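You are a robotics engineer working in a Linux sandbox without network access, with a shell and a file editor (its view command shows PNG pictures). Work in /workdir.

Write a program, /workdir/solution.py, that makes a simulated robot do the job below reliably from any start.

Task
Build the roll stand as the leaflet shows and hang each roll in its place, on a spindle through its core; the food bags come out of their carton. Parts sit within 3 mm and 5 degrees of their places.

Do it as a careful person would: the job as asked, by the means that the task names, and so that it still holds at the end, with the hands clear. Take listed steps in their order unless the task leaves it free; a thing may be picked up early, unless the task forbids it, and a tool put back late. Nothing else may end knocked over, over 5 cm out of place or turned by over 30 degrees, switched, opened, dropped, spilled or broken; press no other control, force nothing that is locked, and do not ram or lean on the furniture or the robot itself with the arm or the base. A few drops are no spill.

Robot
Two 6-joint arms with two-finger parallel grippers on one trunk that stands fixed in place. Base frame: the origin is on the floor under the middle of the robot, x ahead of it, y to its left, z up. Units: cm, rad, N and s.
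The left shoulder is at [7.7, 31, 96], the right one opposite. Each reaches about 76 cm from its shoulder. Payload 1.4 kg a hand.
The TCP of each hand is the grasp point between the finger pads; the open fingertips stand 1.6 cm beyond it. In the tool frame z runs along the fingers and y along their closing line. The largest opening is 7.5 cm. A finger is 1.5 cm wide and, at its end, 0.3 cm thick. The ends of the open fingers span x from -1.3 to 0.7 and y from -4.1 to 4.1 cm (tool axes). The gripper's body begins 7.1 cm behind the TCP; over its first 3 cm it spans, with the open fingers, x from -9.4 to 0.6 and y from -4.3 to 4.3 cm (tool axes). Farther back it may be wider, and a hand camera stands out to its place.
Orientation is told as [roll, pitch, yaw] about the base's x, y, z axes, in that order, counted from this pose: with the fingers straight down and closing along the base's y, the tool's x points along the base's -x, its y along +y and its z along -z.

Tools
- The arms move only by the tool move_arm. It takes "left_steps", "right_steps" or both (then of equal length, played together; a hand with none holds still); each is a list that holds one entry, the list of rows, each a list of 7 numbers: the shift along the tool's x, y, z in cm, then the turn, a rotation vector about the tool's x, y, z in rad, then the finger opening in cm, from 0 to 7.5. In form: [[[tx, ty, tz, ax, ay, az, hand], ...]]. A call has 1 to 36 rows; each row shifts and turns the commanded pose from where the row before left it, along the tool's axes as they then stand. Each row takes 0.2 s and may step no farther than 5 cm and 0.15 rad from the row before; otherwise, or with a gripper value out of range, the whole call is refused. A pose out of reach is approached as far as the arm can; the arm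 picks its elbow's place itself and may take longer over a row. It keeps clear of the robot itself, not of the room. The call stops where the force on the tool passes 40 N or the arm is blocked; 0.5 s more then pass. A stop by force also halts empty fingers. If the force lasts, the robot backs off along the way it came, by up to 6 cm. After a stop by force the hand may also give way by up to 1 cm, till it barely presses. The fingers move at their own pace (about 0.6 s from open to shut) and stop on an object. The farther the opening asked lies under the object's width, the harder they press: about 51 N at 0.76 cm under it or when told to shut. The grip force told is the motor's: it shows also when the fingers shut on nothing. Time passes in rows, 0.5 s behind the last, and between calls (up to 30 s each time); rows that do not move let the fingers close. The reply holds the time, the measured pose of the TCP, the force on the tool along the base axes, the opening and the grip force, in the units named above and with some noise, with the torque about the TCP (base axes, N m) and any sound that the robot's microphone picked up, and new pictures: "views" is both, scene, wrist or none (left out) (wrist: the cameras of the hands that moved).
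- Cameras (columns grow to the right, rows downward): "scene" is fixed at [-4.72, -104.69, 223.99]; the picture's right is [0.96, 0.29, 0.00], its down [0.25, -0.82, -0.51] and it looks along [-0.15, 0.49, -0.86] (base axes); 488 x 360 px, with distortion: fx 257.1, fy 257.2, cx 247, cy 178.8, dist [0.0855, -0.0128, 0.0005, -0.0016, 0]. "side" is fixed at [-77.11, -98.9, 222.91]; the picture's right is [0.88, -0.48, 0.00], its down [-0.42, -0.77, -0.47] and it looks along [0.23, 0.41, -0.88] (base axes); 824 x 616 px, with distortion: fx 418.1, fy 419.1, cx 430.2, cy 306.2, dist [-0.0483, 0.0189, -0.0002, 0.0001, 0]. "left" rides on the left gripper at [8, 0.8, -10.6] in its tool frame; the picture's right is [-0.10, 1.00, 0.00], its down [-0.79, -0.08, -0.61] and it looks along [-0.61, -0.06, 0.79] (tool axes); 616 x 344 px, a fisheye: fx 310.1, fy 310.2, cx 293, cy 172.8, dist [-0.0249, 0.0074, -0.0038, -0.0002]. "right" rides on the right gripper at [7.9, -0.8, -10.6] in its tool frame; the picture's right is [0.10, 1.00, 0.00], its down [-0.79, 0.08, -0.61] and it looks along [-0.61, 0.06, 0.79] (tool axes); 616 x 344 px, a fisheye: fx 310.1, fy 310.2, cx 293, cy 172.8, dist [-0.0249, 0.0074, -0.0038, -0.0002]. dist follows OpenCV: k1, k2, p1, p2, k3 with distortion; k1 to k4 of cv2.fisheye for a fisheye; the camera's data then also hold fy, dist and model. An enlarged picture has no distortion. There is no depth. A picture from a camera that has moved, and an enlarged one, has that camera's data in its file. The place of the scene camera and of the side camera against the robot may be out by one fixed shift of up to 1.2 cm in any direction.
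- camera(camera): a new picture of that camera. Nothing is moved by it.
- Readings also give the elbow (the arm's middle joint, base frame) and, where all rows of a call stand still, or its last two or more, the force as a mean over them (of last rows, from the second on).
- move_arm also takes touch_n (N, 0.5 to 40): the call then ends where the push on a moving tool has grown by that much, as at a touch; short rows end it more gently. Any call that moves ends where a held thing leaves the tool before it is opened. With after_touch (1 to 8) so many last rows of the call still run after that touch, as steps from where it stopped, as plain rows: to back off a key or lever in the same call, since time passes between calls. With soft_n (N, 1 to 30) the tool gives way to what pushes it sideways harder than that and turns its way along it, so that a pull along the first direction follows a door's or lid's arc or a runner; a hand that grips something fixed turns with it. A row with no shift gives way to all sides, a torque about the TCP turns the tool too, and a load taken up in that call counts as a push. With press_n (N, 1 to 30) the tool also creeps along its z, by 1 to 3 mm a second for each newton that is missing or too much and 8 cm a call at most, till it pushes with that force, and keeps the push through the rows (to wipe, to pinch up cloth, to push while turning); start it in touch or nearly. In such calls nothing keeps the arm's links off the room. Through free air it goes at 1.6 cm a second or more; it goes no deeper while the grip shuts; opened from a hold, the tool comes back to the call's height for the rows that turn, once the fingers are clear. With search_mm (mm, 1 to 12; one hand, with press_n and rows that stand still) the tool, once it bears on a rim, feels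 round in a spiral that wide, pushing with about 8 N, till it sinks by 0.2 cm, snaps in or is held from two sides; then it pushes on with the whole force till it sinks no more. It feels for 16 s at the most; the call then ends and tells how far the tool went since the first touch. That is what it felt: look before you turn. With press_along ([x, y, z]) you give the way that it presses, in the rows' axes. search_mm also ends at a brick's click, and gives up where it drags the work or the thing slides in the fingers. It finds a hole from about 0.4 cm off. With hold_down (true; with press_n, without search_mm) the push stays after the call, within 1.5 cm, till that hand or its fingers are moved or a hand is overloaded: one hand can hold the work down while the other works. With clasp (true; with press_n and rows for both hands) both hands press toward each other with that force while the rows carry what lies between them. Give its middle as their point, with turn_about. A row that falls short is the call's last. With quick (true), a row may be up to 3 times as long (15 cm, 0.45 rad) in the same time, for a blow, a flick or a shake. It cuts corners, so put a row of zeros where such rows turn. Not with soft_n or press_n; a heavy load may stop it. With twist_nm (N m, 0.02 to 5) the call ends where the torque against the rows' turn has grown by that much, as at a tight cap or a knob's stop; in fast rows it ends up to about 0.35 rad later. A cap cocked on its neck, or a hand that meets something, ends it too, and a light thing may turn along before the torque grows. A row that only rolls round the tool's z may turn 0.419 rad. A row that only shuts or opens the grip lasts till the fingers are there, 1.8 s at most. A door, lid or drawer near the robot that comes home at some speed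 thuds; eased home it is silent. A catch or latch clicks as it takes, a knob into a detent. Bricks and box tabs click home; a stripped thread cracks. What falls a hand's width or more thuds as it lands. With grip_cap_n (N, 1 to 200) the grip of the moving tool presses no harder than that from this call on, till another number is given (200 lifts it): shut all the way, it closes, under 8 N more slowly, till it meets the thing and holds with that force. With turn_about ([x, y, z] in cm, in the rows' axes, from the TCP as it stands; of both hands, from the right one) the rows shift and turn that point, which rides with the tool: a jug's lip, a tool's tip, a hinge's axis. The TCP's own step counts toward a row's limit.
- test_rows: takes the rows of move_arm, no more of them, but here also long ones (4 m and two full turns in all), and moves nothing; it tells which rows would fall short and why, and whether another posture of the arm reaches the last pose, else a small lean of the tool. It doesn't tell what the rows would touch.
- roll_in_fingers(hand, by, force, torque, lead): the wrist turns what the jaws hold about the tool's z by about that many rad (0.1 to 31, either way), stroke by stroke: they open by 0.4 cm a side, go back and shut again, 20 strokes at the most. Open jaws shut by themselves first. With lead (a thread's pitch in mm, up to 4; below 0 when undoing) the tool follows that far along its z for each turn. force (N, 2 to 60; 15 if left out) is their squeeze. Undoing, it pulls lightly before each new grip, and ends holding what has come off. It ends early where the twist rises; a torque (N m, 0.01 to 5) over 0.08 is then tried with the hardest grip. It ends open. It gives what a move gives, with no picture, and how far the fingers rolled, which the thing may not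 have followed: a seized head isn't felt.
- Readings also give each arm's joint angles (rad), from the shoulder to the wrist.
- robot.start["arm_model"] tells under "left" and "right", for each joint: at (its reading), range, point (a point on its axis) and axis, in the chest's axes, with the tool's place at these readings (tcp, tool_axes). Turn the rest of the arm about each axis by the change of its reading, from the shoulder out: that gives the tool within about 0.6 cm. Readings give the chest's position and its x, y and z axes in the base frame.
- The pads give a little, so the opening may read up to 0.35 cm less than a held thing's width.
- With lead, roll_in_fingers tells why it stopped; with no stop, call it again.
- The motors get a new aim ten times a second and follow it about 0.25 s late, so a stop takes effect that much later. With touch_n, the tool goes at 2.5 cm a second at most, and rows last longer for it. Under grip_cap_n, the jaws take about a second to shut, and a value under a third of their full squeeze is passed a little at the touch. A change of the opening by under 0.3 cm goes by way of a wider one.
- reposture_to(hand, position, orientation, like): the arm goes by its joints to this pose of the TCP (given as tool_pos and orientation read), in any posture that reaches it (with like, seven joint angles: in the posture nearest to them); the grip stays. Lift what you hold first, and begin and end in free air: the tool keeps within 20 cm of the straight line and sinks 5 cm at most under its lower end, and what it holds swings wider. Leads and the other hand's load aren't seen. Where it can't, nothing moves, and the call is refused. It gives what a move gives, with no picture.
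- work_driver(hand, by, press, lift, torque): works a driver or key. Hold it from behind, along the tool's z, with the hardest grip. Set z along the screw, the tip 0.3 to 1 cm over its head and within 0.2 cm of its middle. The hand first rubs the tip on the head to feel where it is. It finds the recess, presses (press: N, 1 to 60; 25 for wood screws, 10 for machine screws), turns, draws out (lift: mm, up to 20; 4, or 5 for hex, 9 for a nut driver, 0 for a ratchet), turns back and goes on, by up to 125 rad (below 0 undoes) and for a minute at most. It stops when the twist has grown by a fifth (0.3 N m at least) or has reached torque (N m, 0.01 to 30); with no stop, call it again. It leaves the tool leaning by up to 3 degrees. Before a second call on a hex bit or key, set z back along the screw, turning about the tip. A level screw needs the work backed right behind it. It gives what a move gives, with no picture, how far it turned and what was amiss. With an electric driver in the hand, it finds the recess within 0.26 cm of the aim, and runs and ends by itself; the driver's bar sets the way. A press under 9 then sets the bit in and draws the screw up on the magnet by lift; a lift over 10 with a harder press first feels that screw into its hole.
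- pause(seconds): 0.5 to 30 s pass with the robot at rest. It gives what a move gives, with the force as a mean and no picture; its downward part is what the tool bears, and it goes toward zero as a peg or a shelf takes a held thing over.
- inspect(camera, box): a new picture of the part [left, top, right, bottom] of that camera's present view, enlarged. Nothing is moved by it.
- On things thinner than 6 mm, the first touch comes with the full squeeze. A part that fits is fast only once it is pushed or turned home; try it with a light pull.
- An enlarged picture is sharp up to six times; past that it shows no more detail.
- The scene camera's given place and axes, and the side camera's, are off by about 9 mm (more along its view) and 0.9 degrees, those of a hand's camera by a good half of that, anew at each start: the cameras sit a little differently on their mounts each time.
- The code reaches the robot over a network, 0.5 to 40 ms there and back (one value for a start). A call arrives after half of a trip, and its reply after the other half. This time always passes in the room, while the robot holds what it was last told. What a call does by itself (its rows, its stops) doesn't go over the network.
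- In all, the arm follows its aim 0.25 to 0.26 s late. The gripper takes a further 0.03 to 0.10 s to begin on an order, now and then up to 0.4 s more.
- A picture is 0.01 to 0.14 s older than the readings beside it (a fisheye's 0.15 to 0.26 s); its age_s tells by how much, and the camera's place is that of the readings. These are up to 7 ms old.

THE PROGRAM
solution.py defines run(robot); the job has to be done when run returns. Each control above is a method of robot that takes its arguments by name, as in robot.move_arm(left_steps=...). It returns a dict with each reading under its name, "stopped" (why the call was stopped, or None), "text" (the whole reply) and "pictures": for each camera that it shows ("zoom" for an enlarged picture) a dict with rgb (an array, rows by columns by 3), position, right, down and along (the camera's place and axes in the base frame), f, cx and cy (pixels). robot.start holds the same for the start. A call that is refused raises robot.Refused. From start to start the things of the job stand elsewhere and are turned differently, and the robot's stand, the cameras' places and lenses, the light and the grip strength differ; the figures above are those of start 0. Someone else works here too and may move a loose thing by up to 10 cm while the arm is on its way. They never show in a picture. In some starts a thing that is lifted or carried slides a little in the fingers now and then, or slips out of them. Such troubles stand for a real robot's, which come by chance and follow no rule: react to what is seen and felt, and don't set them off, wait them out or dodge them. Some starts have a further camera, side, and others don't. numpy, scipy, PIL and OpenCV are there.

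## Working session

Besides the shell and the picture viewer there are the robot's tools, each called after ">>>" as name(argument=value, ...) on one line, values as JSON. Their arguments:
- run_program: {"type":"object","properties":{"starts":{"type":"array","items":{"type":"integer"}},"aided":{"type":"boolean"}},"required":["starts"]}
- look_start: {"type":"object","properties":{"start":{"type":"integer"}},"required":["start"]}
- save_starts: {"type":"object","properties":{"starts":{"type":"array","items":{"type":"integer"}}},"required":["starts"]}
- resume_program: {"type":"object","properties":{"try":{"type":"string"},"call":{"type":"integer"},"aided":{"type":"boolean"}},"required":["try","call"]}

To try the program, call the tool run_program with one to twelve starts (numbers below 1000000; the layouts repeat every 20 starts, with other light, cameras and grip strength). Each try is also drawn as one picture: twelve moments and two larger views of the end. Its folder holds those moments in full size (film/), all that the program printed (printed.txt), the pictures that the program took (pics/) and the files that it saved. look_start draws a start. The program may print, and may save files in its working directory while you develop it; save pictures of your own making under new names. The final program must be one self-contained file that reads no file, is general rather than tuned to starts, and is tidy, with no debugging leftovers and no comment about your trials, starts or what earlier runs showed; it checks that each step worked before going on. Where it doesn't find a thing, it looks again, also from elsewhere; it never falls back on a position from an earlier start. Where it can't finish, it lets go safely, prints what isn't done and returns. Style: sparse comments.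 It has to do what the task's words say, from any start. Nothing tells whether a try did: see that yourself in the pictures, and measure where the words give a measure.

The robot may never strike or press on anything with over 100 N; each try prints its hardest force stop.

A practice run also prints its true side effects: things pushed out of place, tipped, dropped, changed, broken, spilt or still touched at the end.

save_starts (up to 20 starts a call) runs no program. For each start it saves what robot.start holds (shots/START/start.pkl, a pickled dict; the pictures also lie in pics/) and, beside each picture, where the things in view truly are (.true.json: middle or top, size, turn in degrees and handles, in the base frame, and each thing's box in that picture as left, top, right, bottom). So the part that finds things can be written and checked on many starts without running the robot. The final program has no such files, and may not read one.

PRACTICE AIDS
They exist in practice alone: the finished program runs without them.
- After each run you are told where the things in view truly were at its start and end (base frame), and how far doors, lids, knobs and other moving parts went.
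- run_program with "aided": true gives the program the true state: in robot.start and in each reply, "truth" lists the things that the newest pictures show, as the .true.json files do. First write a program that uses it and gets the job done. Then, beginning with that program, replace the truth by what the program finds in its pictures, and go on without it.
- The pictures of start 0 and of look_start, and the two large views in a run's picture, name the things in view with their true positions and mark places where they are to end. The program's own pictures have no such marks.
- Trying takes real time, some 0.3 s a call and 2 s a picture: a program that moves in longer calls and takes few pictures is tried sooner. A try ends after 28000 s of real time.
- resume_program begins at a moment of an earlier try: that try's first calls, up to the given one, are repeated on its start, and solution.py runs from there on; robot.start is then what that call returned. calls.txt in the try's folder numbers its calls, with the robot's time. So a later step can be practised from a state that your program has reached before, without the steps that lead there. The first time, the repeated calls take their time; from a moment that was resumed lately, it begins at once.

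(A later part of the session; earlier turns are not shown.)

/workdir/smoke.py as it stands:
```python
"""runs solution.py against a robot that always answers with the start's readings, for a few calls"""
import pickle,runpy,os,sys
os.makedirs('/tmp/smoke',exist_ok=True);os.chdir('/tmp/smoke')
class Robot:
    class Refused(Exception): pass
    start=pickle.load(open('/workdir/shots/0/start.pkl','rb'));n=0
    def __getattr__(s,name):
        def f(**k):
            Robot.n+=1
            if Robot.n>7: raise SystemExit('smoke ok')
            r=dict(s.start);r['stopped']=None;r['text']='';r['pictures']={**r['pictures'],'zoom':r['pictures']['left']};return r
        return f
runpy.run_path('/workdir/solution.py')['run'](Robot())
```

>>> run_program(starts=[1,3,6,8,9,11,13,16], aided=true)

```text
start 1: the program ran to its end; ended at 1177 s after 185 calls; force stops 0; side effects: none; picture: runs/030_start1/film.png
truly, at the start (base frame, cm): roll stand base middle [42.8, 6.2, 76.1], turned -87.0 degrees; slotted side panel middle [40.6, 48.6, 80.9], turned 3.0 degrees; notched tie rail middle [41.0, 41.0, 77.1], turned 3.0 degrees; slotted side panel middle [40.8, 44.8, 80.9], turned 3.0 degrees; notched tie rail middle [41.2, 37.2, 77.1], turned 3.0 degrees; roll spindle middle [41.4, 33.9, 76.5], turned 3.0 degrees; white food bag roll middle [39.4, -34.8, 77.0], turned 3.0 degrees; roll spindle middle [41.5, 30.6, 76.5], turned 3.0 degrees; blue cling film roll middle [44.1, -19.9, 76.5], turned 3.0 degrees; roll spindle middle [41.7, 27.3, 76.5], turned 3.0 degrees; brown baking paper roll middle [43.7, -12.6, 76.9], turned 3.0 degrees; roll spindle middle [41.9, 24.0, 76.5], turned 3.0 degrees; silver foil roll middle [39.7, -27.4, 76.5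], turned 2.0 degrees; green parts board middle [53.3, 6.7, 75.1], turned -87.0 degrees; opened carton middle [45.1, -34.5, 78.3], turned -87.0 degrees
truly, at the end (base frame, cm): roll stand base middle [42.8, 6.2, 76.1], turned -87.0 degrees; slotted side panel middle [43.5, -5.0, 82.4], turned 3.0 degrees; notched tie rail middle [41.0, 41.0, 77.1], turned 3.0 degrees; slotted side panel middle [51.0, 48.1, 76.9], turned -2.0 degrees; notched tie rail middle [41.2, 37.2, 77.1], turned 3.0 degrees; roll spindle middle [41.4, 33.9, 76.5], turned 3.0 degrees; white food bag roll middle [39.4, -34.8, 77.0], turned 3.0 degrees; roll spindle middle [41.5, 30.6, 76.5], turned 3.0 degrees; blue cling film roll middle [44.1, -19.9, 76.5], turned 3.0 degrees; roll spindle middle [41.7, 27.3, 76.5], turned 3.0 degrees; brown baking paper roll middle [43.7, -12.6, 76.9], turned 3.0 degrees; roll spindle middle [41.9, 24.0, 76.5], turned 3.0 degrees; silver foil roll middle [39.7, -27.4, 76.5], turned 2.0 degrees; green parts board middle [53.3, 6.7, 75.1], turned -87.0 degrees; roll stand leaflet middle [72.2, -14.4, 88.0], turned -87.0 degrees; opened carton middle [45.1, -34.5, 78.3], turned -87.0 degrees
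44 Setback: the panel slipped out of the left hand.
94 Setback: the fingers did not close on the panel.
185 Setback: the left panel is missing.
gave up panel 0.28 185

start 3: the program ran to its end; ended at 426 s after 110 calls; force stops 0; side effects: none; picture: runs/030_start3/film.png
truly, at the start (base frame, cm): roll stand base middle [51.7, 2.3, 76.1], turned -88.0 degrees; slotted side panel middle [49.9, 44.8, 80.9], turned 2.0 degrees; notched tie rail middle [50.2, 37.2, 77.1], turned 2.0 degrees; slotted side panel middle [50.1, 41.0, 80.9], turned 2.0 degrees; notched tie rail middle [50.4, 33.4, 77.1], turned 2.0 degrees; roll spindle middle [50.5, 30.1, 76.5], turned 2.0 degrees; white food bag roll middle [48.0, -38.6, 77.0], turned 2.0 degrees; roll spindle middle [50.7, 26.8, 76.5], turned 2.0 degrees; blue cling film roll middle [52.8, -23.7, 76.5], turned 2.0 degrees; roll spindle middle [50.8, 23.5, 76.5], turned 2.0 degrees; brown baking paper roll middle [52.5, -16.4, 76.9], turned 2.0 degrees; roll spindle middle [51.0, 20.2, 76.5], turned 2.0 degrees; silver foil roll middle [53.1, -31.0, 76.5], turned 2.0 degrees; opened carton middle [53.7, -38.3, 78.3], turned -88.0 degrees; green parts board middle [62.2, 2.8, 75.1], turned -88.0 degrees
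truly, at the end (base frame, cm): roll stand base middle [51.7, 2.3, 76.1], turned -88.0 degrees; slotted side panel middle [52.3, -8.9, 82.4], turned 2.0 degrees; notched tie rail middle [50.2, 37.2, 77.1], turned 2.0 degrees; slotted side panel middle [62.4, 14.4, 79.4], turned 3.0 degrees; notched tie rail middle [50.4, 33.4, 77.1], turned 2.0 degrees; roll spindle middle [50.5, 30.1, 76.5], turned 2.0 degrees; white food bag roll middle [48.0, -38.6, 77.0], turned 2.0 degrees; roll spindle middle [50.7, 26.8, 76.5], turned 2.0 degrees; blue cling film roll middle [52.8, -23.7, 76.5], turned 2.0 degrees; roll spindle middle [50.8, 23.5, 76.5], turned 2.0 degrees; brown baking paper roll middle [52.5, -16.4, 76.9], turned 2.0 degrees; roll spindle middle [51.0, 20.2, 76.5], turned 2.0 degrees; silver foil roll middle [53.1, -31.0, 76.5], turned 2.0 degrees; opened carton middle [53.7, -38.3, 78.3], turned -88.0 degrees; green parts board middle [62.2, 2.8, 75.1], turned -88.0 degrees; roll stand leaflet middle [81.0, -18.4, 88.0], turned -88.0 degrees
47 Setback: the panel slipped out of the left hand.
105 Setback: the panel is not where it was.
110 Setback: no hand can bring the panel to its place.
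gave up panel 0.61 110

start 6: the program ran to its end; ended at 714 s after 143 calls; force stops 0; side effects: none; picture: runs/030_start6/film.png
truly, at the start (base frame, cm): roll stand base middle [46.1, 8.3, 76.1], turned -90.0 degrees; slotted side panel middle [45.9, 50.8, 80.9], turned 0.0 degrees; notched tie rail middle [46.0, 43.2, 77.1], turned 0.0 degrees; slotted side panel middle [45.9, 47.0, 80.9], turned 0.0 degrees; notched tie rail middle [46.0, 39.4, 77.1], turned 0.0 degrees; roll spindle middle [46.0, 36.1, 76.5], turned 0.0 degrees; white food bag roll middle [35.4, -44.1, 75.5], turned -7.0 degrees; roll spindle middle [46.0, 32.8, 76.5], turned 0.0 degrees; blue cling film roll middle [46.2, -17.8, 76.5], turned 0.0 degrees; roll spindle middle [46.0, 29.5, 76.5], turned 0.0 degrees; brown baking paper roll middle [46.2, -10.5, 76.9], turned 0.0 degrees; roll spindle middle [46.0, 26.2, 76.5], turned 0.0 degrees; silver foil roll middle [46.2, -25.1, 76.5], turned 0.0 degrees; opened carton middle [46.5, -32.4, 78.3], turned -90.0 degrees; green parts board middle [56.6, 8.4, 75.1], turned -90.0 degrees; roll stand leaflet middle [74.5, -13.6, 88.0], turned -90.0 degrees
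truly, at the end (base frame, cm): roll stand base middle [46.1, 8.3, 76.1], turned -90.0 degrees; slotted side panel middle [46.2, -2.9, 82.4], turned 0.0 degrees; notched tie rail middle [46.0, 43.2, 77.1], turned 0.0 degrees; slotted side panel middle [53.3, 32.9, 77.6], turned 0.0 degrees; notched tie rail middle [46.5, 39.5, 77.1], turned 0.0 degrees; roll spindle middle [46.1, 36.0, 76.5], turned 1.0 degrees; white food bag roll middle [35.4, -44.1, 75.5], turned -7.0 degrees; roll spindle middle [46.1, 32.8, 76.5], turned 0.0 degrees; blue cling film roll middle [46.2, -17.8, 76.5], turned 0.0 degrees; roll spindle middle [45.9, 28.7, 76.9], turned 5.0 degrees; brown baking paper roll middle [46.2, -10.5, 76.9], turned 0.0 degrees; roll spindle middle [46.0, 26.2, 76.5], turned 0.0 degrees; silver foil roll middle [46.2, -25.1, 76.5], turned 0.0 degrees; opened carton middle [46.5, -32.4, 78.3], turned -90.0 degrees; roll stand leaflet middle [74.5, -13.6, 88.0], turned -90.0 degrees
46 Setback: the panel slipped out of the left hand.
115 Setback: the left panel is missing.
143 Setback: no hand can bring the panel to its place.
gave up panel 0.35 143

start 8: the program ran to its end; ended at 434 s after 111 calls; force stops 0; side effects: none; picture: runs/030_start8/film.png
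truly, at the start (base frame, cm): roll stand base middle [47.7, -3.4, 76.1], turned -92.0 degrees; slotted side panel middle [48.9, 39.1, 80.9], turned -2.0 degrees; notched tie rail middle [48.7, 31.5, 77.1], turned -2.0 degrees; slotted side panel middle [48.8, 35.3, 80.9], turned -2.0 degrees; notched tie rail middle [48.6, 27.7, 77.1], turned -2.0 degrees; roll spindle middle [48.5, 24.4, 76.5], turned -2.0 degrees; white food bag roll middle [43.9, -54.8, 75.6], turned -10.0 degrees; roll spindle middle [48.4, 21.1, 76.5], turned -2.0 degrees; blue cling film roll middle [46.9, -29.5, 76.5], turned -2.0 degrees; roll spindle middle [48.3, 17.8, 76.5], turned -2.0 degrees; brown baking paper roll middle [47.2, -22.2, 76.9], turned -2.0 degrees; roll spindle middle [48.2, 14.5, 76.5], turned -2.0 degrees; silver foil roll middle [46.7, -36.8, 76.5], turned -2.0 degrees; opened carton middle [46.8, -44.1, 78.3], turned -92.0 degrees; green parts board middle [58.2, -3.7, 75.1], turned -92.0 degrees; roll stand leaflet middle [75.4, -26.2, 88.0], turned -92.0 degrees
truly, at the end (base frame, cm): roll stand base middle [47.7, -3.4, 76.1], turned -92.0 degrees; slotted side panel middle [47.4, -14.6, 82.4], turned -2.0 degrees; notched tie rail middle [48.7, 31.5, 77.1], turned -2.0 degrees; slotted side panel middle [53.5, -4.2, 76.8], turned -7.0 degrees; notched tie rail middle [48.6, 27.7, 77.1], turned -2.0 degrees; roll spindle middle [48.5, 24.4, 76.5], turned -2.0 degrees; white food bag roll middle [43.9, -54.8, 75.6], turned -10.0 degrees; roll spindle middle [48.4, 21.1, 76.5], turned -2.0 degrees; blue cling film roll middle [46.9, -29.5, 76.5], turned -2.0 degrees; roll spindle middle [48.3, 17.8, 76.5], turned -2.0 degrees; brown baking paper roll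 middle [47.2, -22.2, 76.9], turned -2.0 degrees; roll spindle middle [48.2, 14.5, 76.5], turned -2.0 degrees; silver foil roll middle [46.7, -36.8, 76.5], turned -2.0 degrees; green parts board middle [58.2, -3.7, 75.1], turned -92.0 degrees; opened carton middle [46.8, -44.1, 78.3], turned -92.0 degrees
43 Setback: the panel slipped out of the left hand.
98 Setback: no hand can bring the panel to its place.
111 Setback: no hand can bring the panel to its place.
gave up panel 0.74 111

start 9: the program ran to its end; ended at 575 s after 129 calls; force stops 0; side effects: none; picture: runs/030_start9/film.png
truly, at the start (base frame, cm): roll stand base middle [35.4, 11.1, 76.1], turned -90.0 degrees; slotted side panel middle [35.1, 53.6, 80.9], turned 0.0 degrees; notched tie rail middle [35.2, 46.0, 77.1], turned 0.0 degrees; slotted side panel middle [35.1, 49.8, 80.9], turned 0.0 degrees; notched tie rail middle [35.2, 42.2, 77.1], turned 0.0 degrees; roll spindle middle [35.2, 38.9, 76.5], turned 0.0 degrees; white food bag roll middle [30.3, -29.6, 77.0], turned 0.0 degrees; roll spindle middle [35.3, 35.6, 76.5], turned 0.0 degrees; blue cling film roll middle [43.0, -14.7, 76.5], turned 1.0 degrees; roll spindle middle [35.3, 32.3, 76.5], turned 0.0 degrees; brown baking paper roll middle [35.6, -7.7, 76.9], turned 0.0 degrees; roll spindle middle [35.3, 29.0, 76.5], turned 0.0 degrees; silver foil roll middle [35.7, -22.3, 76.5], turned 0.0 degrees; green parts board middle [45.9, 11.2, 75.1], turned -90.0 degrees; opened carton middle [36.0, -29.6, 78.3], turned -90.0 degrees; roll stand leaflet middle [64.0, -10.7, 88.0], turned -90.0 degrees
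truly, at the end (base frame, cm): roll stand base middle [35.4, 11.1, 76.1], turned -90.0 degrees; slotted side panel middle [35.6, -0.1, 82.4], turned 0.0 degrees; notched tie rail middle [35.2, 46.0, 77.1], turned 0.0 degrees; slotted side panel middle [46.6, 30.3, 77.2], turned 14.0 degrees; notched tie rail middle [35.2, 42.2, 77.1], turned 0.0 degrees; roll spindle middle [35.2, 38.9, 76.5], turned 0.0 degrees; white food bag roll middle [30.3, -29.6, 77.0], turned 0.0 degrees; roll spindle middle [35.6, 35.8, 77.5], turned -2.0 degrees; blue cling film roll middle [43.0, -14.7, 76.5], turned 1.0 degrees; roll spindle middle [35.7, 31.5, 77.5], turned 6.0 degrees; brown baking paper roll middle [35.6, -7.7, 76.9], turned 0.0 degrees; roll spindle middle [36.1, 28.2, 77.4], turned 6.0 degrees; silver foil roll middle [35.7, -22.3, 76.5], turned 0.0 degrees; green parts board middle [45.9, 11.2, 75.1], turned -90.0 degrees; opened carton middle [36.0, -29.6, 78.3], turned -90.0 degrees
44 Setback: the panel slipped out of the left hand.
115 Setback: the left panel is missing.
129 Setback: no hand can bring the panel to its place.
gave up panel 0.45 129

start 11: the program ran to its end; ended at 329 s after 118 calls; force stops 0; side effects: none; picture: runs/030_start11/film.png
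truly, at the start (base frame, cm): roll stand base middle [50.6, 11.4, 76.1], turned -92.0 degrees; slotted side panel middle [51.8, 53.9, 80.9], turned -2.0 degrees; notched tie rail middle [51.5, 46.3, 77.1], turned -2.0 degrees; slotted side panel middle [51.7, 50.1, 80.9], turned -2.0 degrees; notched tie rail middle [51.4, 42.5, 77.1], turned -2.0 degrees; roll spindle middle [51.3, 39.2, 76.5], turned -2.0 degrees; white food bag roll middle [44.2, -39.9, 75.5], turned -15.0 degrees; roll spindle middle [51.3, 35.9, 76.5], turned -2.0 degrees; blue cling film roll middle [49.8, -14.7, 76.5], turned -2.0 degrees; roll spindle middle [51.2, 32.6, 76.5], turned -2.0 degrees; brown baking paper roll middle [50.0, -7.4, 76.9], turned -2.0 degrees; roll spindle middle [51.1, 29.3, 76.5], turned -2.0 degrees; silver foil roll middle [49.6, -22.0, 76.5], turned -2.0 degrees; opened carton middle [49.7, -29.3, 78.3], turned -92.0 degrees
truly, at the end (base frame, cm): roll stand base middle [50.6, 11.4, 76.1], turned -92.0 degrees; slotted side panel middle [50.3, 0.2, 82.4], turned -2.0 degrees; notched tie rail middle [51.5, 46.3, 77.1], turned -2.0 degrees; slotted side panel middle [51.0, 22.6, 82.4], turned -1.0 degrees; notched tie rail middle [51.4, 42.5, 77.1], turned -2.0 degrees; roll spindle middle [51.3, 39.2, 76.5], turned -2.0 degrees; white food bag roll middle [44.2, -39.9, 75.5], turned -15.0 degrees; roll spindle middle [51.3, 35.9, 76.5], turned -2.0 degrees; blue cling film roll middle [49.8, -14.7, 76.5], turned -2.0 degrees; roll spindle middle [51.2, 32.6, 76.5], turned -2.0 degrees; brown baking paper roll middle [50.0, -7.4, 76.9], turned -2.0 degrees; roll spindle middle [51.1, 29.3, 76.5], turned -2.0 degrees; silver foil roll middle [49.6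, -22.0, 76.5], turned -2.0 degrees; green parts board middle [61.1, 11.1, 75.1], turned -92.0 degrees; opened carton middle [49.7, -29.3, 78.3], turned -92.0 degrees; roll stand leaflet middle [78.3, -11.4, 88.0], turned -92.0 degrees
43 Setback: the panel slipped out of the left hand.
recovered panel 0.67 118

start 13: the program ran to its end; ended at 537 s after 126 calls; force stops 0; side effects: none; picture: runs/030_start13/film.png
truly, at the start (base frame, cm): roll stand base middle [52.1, 2.4, 76.1], turned -88.0 degrees; slotted side panel middle [50.3, 44.9, 80.9], turned 2.0 degrees; notched tie rail middle [50.6, 37.3, 77.1], turned 2.0 degrees; slotted side panel middle [50.5, 41.1, 80.9], turned 2.0 degrees; notched tie rail middle [50.8, 33.5, 77.1], turned 2.0 degrees; roll spindle middle [50.9, 30.2, 76.5], turned 2.0 degrees; white food bag roll middle [46.2, -49.8, 75.5], turned 175.0 degrees; roll spindle middle [51.1, 26.9, 76.5], turned 2.0 degrees; blue cling film roll middle [53.2, -23.6, 76.5], turned 2.0 degrees; roll spindle middle [51.2, 23.6, 76.5], turned 2.0 degrees; brown baking paper roll middle [52.9, -16.3, 76.9], turned 2.0 degrees; roll spindle middle [51.3, 20.3, 76.5], turned 2.0 degrees; silver foil roll middle [53.5, -30.9, 76.5], turned 2.0 degrees; opened carton middle [54.0, -38.2, 78.3], turned -88.0 degrees
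truly, at the end (base frame, cm): roll stand base middle [52.1, 2.4, 76.1], turned -88.0 degrees; slotted side panel middle [52.6, -8.7, 82.4], turned 2.0 degrees; notched tie rail middle [50.6, 37.3, 77.1], turned 2.0 degrees; slotted side panel middle [60.7, 17.1, 77.9], turned 12.0 degrees; notched tie rail middle [50.8, 33.5, 77.1], turned 2.0 degrees; roll spindle middle [50.9, 30.2, 76.5], turned 2.0 degrees; white food bag roll middle [46.2, -49.8, 75.5], turned 175.0 degrees; roll spindle middle [51.1, 26.9, 76.5], turned 2.0 degrees; blue cling film roll middle [53.2, -23.6, 76.5], turned 2.0 degrees; roll spindle middle [51.2, 23.6, 76.5], turned 2.0 degrees; brown baking paper roll middle [52.9, -16.3, 76.9], turned 2.0 degrees; roll spindle middle [51.5, 20.3, 76.5], turned 3.0 degrees; silver foil roll middle [53.5, -30.9, 76.5], turned 2.0 degrees; opened carton middle [54.0, -38.2, 78.3], turned -88.0 degrees; green parts board middle [62.6, 2.9, 75.1], turned -88.0 degrees; roll stand leaflet middle [81.4, -18.3, 88.0], turned -88.0 degrees
46 Setback: the panel slipped out of the left hand.
117 Setback: no hand can bring the panel to its place.
126 Setback: no hand can bring the panel to its place.
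gave up panel 0.55 126

start 16: the program ran to its end; ended at 286 s after 92 calls; force stops 0; side effects: none; picture: runs/030_start16/film.png
truly, at the start (base frame, cm): roll stand base middle [45.0, -2.5, 76.1], turned -90.0 degrees; slotted side panel middle [45.3, 40.0, 80.9], turned 0.0 degrees; notched tie rail middle [45.2, 32.4, 77.1], turned 0.0 degrees; slotted side panel middle [45.2, 36.2, 80.9], turned 0.0 degrees; notched tie rail middle [45.2, 28.6, 77.1], turned 0.0 degrees; roll spindle middle [45.2, 25.3, 76.5], turned 0.0 degrees; white food bag roll middle [39.2, -43.2, 77.0], turned 0.0 degrees; roll spindle middle [45.1, 22.0, 76.5], turned 0.0 degrees; blue cling film roll middle [41.8, -33.4, 76.5], turned -16.0 degrees; roll spindle middle [45.1, 18.7, 76.5], turned 0.0 degrees; brown baking paper roll middle [44.8, -21.3, 76.9], turned 0.0 degrees; roll spindle middle [45.1, 15.4, 76.5], turned 0.0 degrees; silver foil roll middle [40.4, -54.1, 75.3], turned 170.0 degrees; opened carton middle [44.9, -43.2, 78.3], turned -90.0 degrees; green parts board middle [55.5, -2.6, 75.1], turned -90.0 degrees; roll stand leaflet middle [73.2, -24.7, 88.0], turned -90.0 degrees
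truly, at the end (base frame, cm): roll stand base middle [45.0, -2.5, 76.1], turned -90.0 degrees; slotted side panel middle [45.0, -13.7, 82.4], turned 0.0 degrees; notched tie rail middle [45.2, 32.4, 77.1], turned 0.0 degrees; slotted side panel middle [61.6, 0.8, 76.6], turned 23.0 degrees; notched tie rail middle [45.2, 28.6, 77.1], turned 0.0 degrees; roll spindle middle [45.2, 25.3, 76.5], turned 0.0 degrees; white food bag roll middle [39.2, -43.2, 77.0], turned 0.0 degrees; roll spindle middle [45.1, 22.0, 76.5], turned 0.0 degrees; blue cling film roll middle [41.8, -33.4, 76.5], turned -16.0 degrees; roll spindle middle [45.1, 18.7, 76.5], turned 0.0 degrees; brown baking paper roll middle [44.8, -21.3, 76.9], turned 0.0 degrees; roll spindle middle [45.1, 15.4, 76.5], turned 0.0 degrees; silver foil roll middle [40.4, -54.1, 75.3], turned 170.0 degrees; opened carton middle [44.9, -43.2, 78.3], turned -90.0 degrees; green parts board middle [55.5, -2.6, 75.1], turned -90.0 degrees; roll stand leaflet middle [73.2, -24.7, 88.0], turned -90.0 degrees
44 Setback: the panel slipped out of the left hand.
86 Setback: no hand can bring the panel to its place.
92 Setback: no hand can bring the panel to its place.
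gave up panel 0.61 92
```

```bash
cd /workdir && ls runs/030_start1/film | head -20 && for n in 1 3 6 8 9 13 16; do echo == $n; grep "MOVED slotted\|FOUND panel\|NOTFOUND\|=SEEN panel\|WRONG panel" runs/030_start$n/log.txt | awk '{k=substr($1,2)+0} k>42' | grep -v "6.2) tilt 0\|7.7) tilt 0\|tilt [0-2] h 12" | cut -c1-100 | uniq -f1 | head -7; done
```

```text
00_0s.png
01_30s.png
02_57s.png
03_90s.png
04_143s.png
05_196s.png
06_286s.png
07_418s.png
08_556s.png
09_737s.png
10_944s.png
11_1177s.png
== 1
c47     MOVED slotted side panel 0,42.9,6.2 tilt 5 near 0,42.5,6.2
c47     MOVED slotted side panel 9.7,40.3,6.4 tilt 46 near 0,38.7,6.2
c82 NOTFOUND panel
c86     =SEEN panel (0,42.9,6.2) tilt 5 h 11.8 err (-0.1,0.2,0|0.8)
c97     MOVED slotted side panel 10.5,40.3,6.2 tilt 46 near 9.7,40.3,6.4
c125 FOUND panel (0,42.5,0.5|-4,0,0)
c125     =SEEN panel (0,42.9,6.2) tilt 5 h 11.8 err (0,0,0.1|-0.0)
== 3
c50     MOVED slotted side panel 11.2,11.6,4.7 tilt 44 near 0,38.7,6.2
c73 FOUND panel (11.2,16.9,1.3|39,7,-7)
c73     WRONG panel (11.2,11.6,4.7) tilt 44 h 9.4 err (0.2,1.5,1.2|-7.1)
c93     =SEEN panel (0.1,-11.3,7.8) tilt 0 h 11.9 err (-0.1,0,0|0.4)
c97     MOVED slotted side panel 0.1,-11.3,7.7 tilt 0 near 11.2,11.6,4.7
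c103     WRONG panel (11.2,11.6,4.7) tilt 44 h 9.4 err (-0.2,0.1,0.7|-0.7)
c105     =SEEN panel (11.2,11.6,4.7) tilt 44 h 9.4 err (-0.1,0,0.1|-0.6)
== 6
c49     MOVED slotted side panel 7.3,24.6,2.9 tilt 90 near 0,38.7,6.2
c84 NOTFOUND panel
c109     =SEEN panel (-0.1,-11.2,8.1) tilt 0 h 11.8 err (0,-0.1,-0.1|0.3)
c111     =SEEN panel (0,-11.2,7.7) tilt 1 h 11.8 err (0,0,-0.1|0.3)
c115     MOVED slotted side panel 0,-11.2,7.7 tilt 0 near 7.3,24.6,2.9
c143 FOUND panel (7.4,30.7,2.8|90,-1,-2)
c143     =SEEN panel (7.3,24.6,2.9) tilt 90 h 1.0 err (-0.1,0.2,-0.1|-1.3)
== 8
c46     MOVED slotted side panel 5.8,-0.7,2.1 tilt 90 near 0,38.7,6.2
c70 FOUND panel (5.8,4.6,2.7|93,0,-2)
c70     WRONG panel (5.8,-0.7,2.1) tilt 90 h 1.0 err (-0.2,-0.6,0.3|3.5)
c92     =SEEN panel (-0.1,-11.3,8.5) tilt 0 h 11.9 err (0,0.1,0|0.4)
c94     =SEEN panel (0,-11.2,7.7) tilt 1 h 11.8 err (0.1,0,0|0.7)
c98     MOVED slotted side panel 0,-11.2,7.7 tilt 0 near 5.8,-0.7,2.1
c111 FOUND panel (6.3,5.3,2.8|94,1,-5)
== 9
c47     MOVED slotted side panel 11.2,19.2,2.5 tilt 91 near 0,38.7,6.2
c82 NOTFOUND panel
c101     =SEEN panel (0.1,-11.5,8.7) tilt 2 h 11.8 err (-0.1,0,-0.1|0.2)
c111     =SEEN panel (0.2,-11.1,7.8) tilt 1 h 11.9 err (0,0,-0.1|-0.8)
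c115     MOVED slotted side panel 0.1,-11.2,7.7 tilt 0 near 11.2,19.2,2.5
c129 FOUND panel (9.7,24.6,2.9|91,8,14)
c129     =SEEN panel (11.3,19.1,2.5) tilt 91 h 4.9 err (-0.2,-0.2,0.3|0.6)
== 13
c49     MOVED slotted side panel 9.2,14.3,3.2 tilt 85 near 0,38.7,6.2
c78 FOUND panel (8.2,20.1,2.7|86,0,9)
c78     =SEEN panel (9.2,14.3,3.2) tilt 85 h 2.3 err (0,0,0|0.7)
c93     =SEEN panel (-0.2,-11.3,10.5) tilt 0 h 11.9 err (-0.1,0,0|0.1)
c102     =SEEN panel (0.4,-11.4,10.5) tilt 3 h 13.0 err (-0.1,-0.1,0|0.6)
c111     =SEEN panel (-0.1,-11.1,8.2) tilt 1 h 11.8 err (-0.1,-0.1,0|0.5)
c113     =SEEN panel (0,-11.1,7.8) tilt 1 h 11.8 err (-0.1,0,0|0.7)
== 16
c47     MOVED slotted side panel 16.6,3.4,1.9 tilt 92 near -0.1,38.7,6.2
c59 FOUND panel (14.2,8.9,2.2|92,5,24)
c59     =SEEN panel (16.6,3.4,1.9) tilt 92 h 3.9 err (0,0.1,0.1|0.2)
c80     =SEEN panel (-0.1,-11.2,8) tilt 0 h 11.8 err (-0.1,0,0|-0.4)
c86     MOVED slotted side panel 0.1,-11.2,7.7 tilt 0 near 16.6,3.4,1.9
c92 FOUND panel (14.3,8.9,2.1|92,5,23)
c92     =SEEN panel (16.6,3.4,1.9) tilt 92 h 3.9 err (0,0,0|-0.1)
```

```bash
cd /workdir && cat build.sh && ./build.sh && wc -l solution.py && python3 smoke.py 2>&1 | tail -20 && grep -n "pickle\|open(\|DROP\|truth" solution.py | head
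```

```text
#!/bin/bash
# build.sh [dev-suffix]  -> solution.py
cd /workdir; cat src/[a-y]_*.py $@ > solution.py; python3 -c "import ast;ast.parse(open('solution.py').read())" && wc -l solution.py
2696 solution.py
2696 solution.py
smoke ok
1255:DROPPED = spread(0, 0, 0.5, 8.0, 2.5, 0)
1553:                yield place, FOUND + DROPPED * (not low or abs(place[2, 0]) > 0.01)
```

```bash
cd /workdir; cat ends.py
```

```text
from dev import *
import glob,sys
A=[]
for r in sorted(glob.glob(sys.argv[1])):
    fs=sorted(glob.glob(r+'/step*.pkl'))
    if not fs or 'is built' not in open(r+'/printed.txt').read(): print(r,'-');continue
    try: d=load(fs[-1])
    except Exception as e: print(r,'err');continue
    c=d['cell'];T=d['truth'].get('end') or d['truth'].get('now')
    if not T: continue
    pan=[t for t in T if 'panel' in t['name']];b=[t for t in T if 'stand base' in t['name']]
    if not b: continue
    b=b[0];sp=sorted([t for t in T if 'spindle' in t['name']],key=lambda t:-t['centre'][2]);rl=sorted([t for t in T if 'rail' in t['name']],key=lambda t:-t['centre'][2])
    yaw=np.radians(b['yaw']);h=heading(c.base.pose);yaw=h+(yaw-h+np.pi/4)%(np.pi/2)-np.pi/4
    if len(rl)==2: dd=np.array(rl[0]['centre'])-rl[1]['centre'];yaw=0.5*(yaw+np.arctan2(dd[1],dd[0]))
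    B=inv(flat_pose(*b['centre'][:2],BOARD_Z,yaw));s=''
    for be in c.berths:
        if not be.parts: continue
        for p in be.parts:
            e=(inv(c.base.pose)@p.pose)[:3,3]
            t=[apply(B,t['centre']) for t in T if (p.name in t['name'] and 'carton' not in t['name'])]
            t=[v for v in t if np.linalg.norm(v-e)<2]
            if t: s+=f" {p.name[:2]} {t[0][1]:5.2f}/{e[1]:5.2f}";A.append((p.name=='spindle',t[0][1],e[1]))
    s+=' pan '+' '.join(f"{apply(B,t['centre'])[0]:.2f}" for t in pan)+' rail '+' '.join(f"{apply(B,t['centre'])[1]:.2f}" for t in rl)
    print(r[5:],s)
A=np.array(A)
for k in (0,1):
    a=A[A[:,0]==k];print(['roll','spindle'][k],len(a),'true rms',a[:,1].std().round(3),'mean',a[:,1].mean().round(3),'est rms',a[:,2].std().round(3),'err rms',(a[:,1]-a[:,2]).std().round(3),'err mean',(a[:,1]-a[:,2]).mean().round(3),'max',abs(a[:,1]).max().round(2))
```

```bash
cd /workdir && cp solution.py sol_031.py
```

```text
(no output)
```

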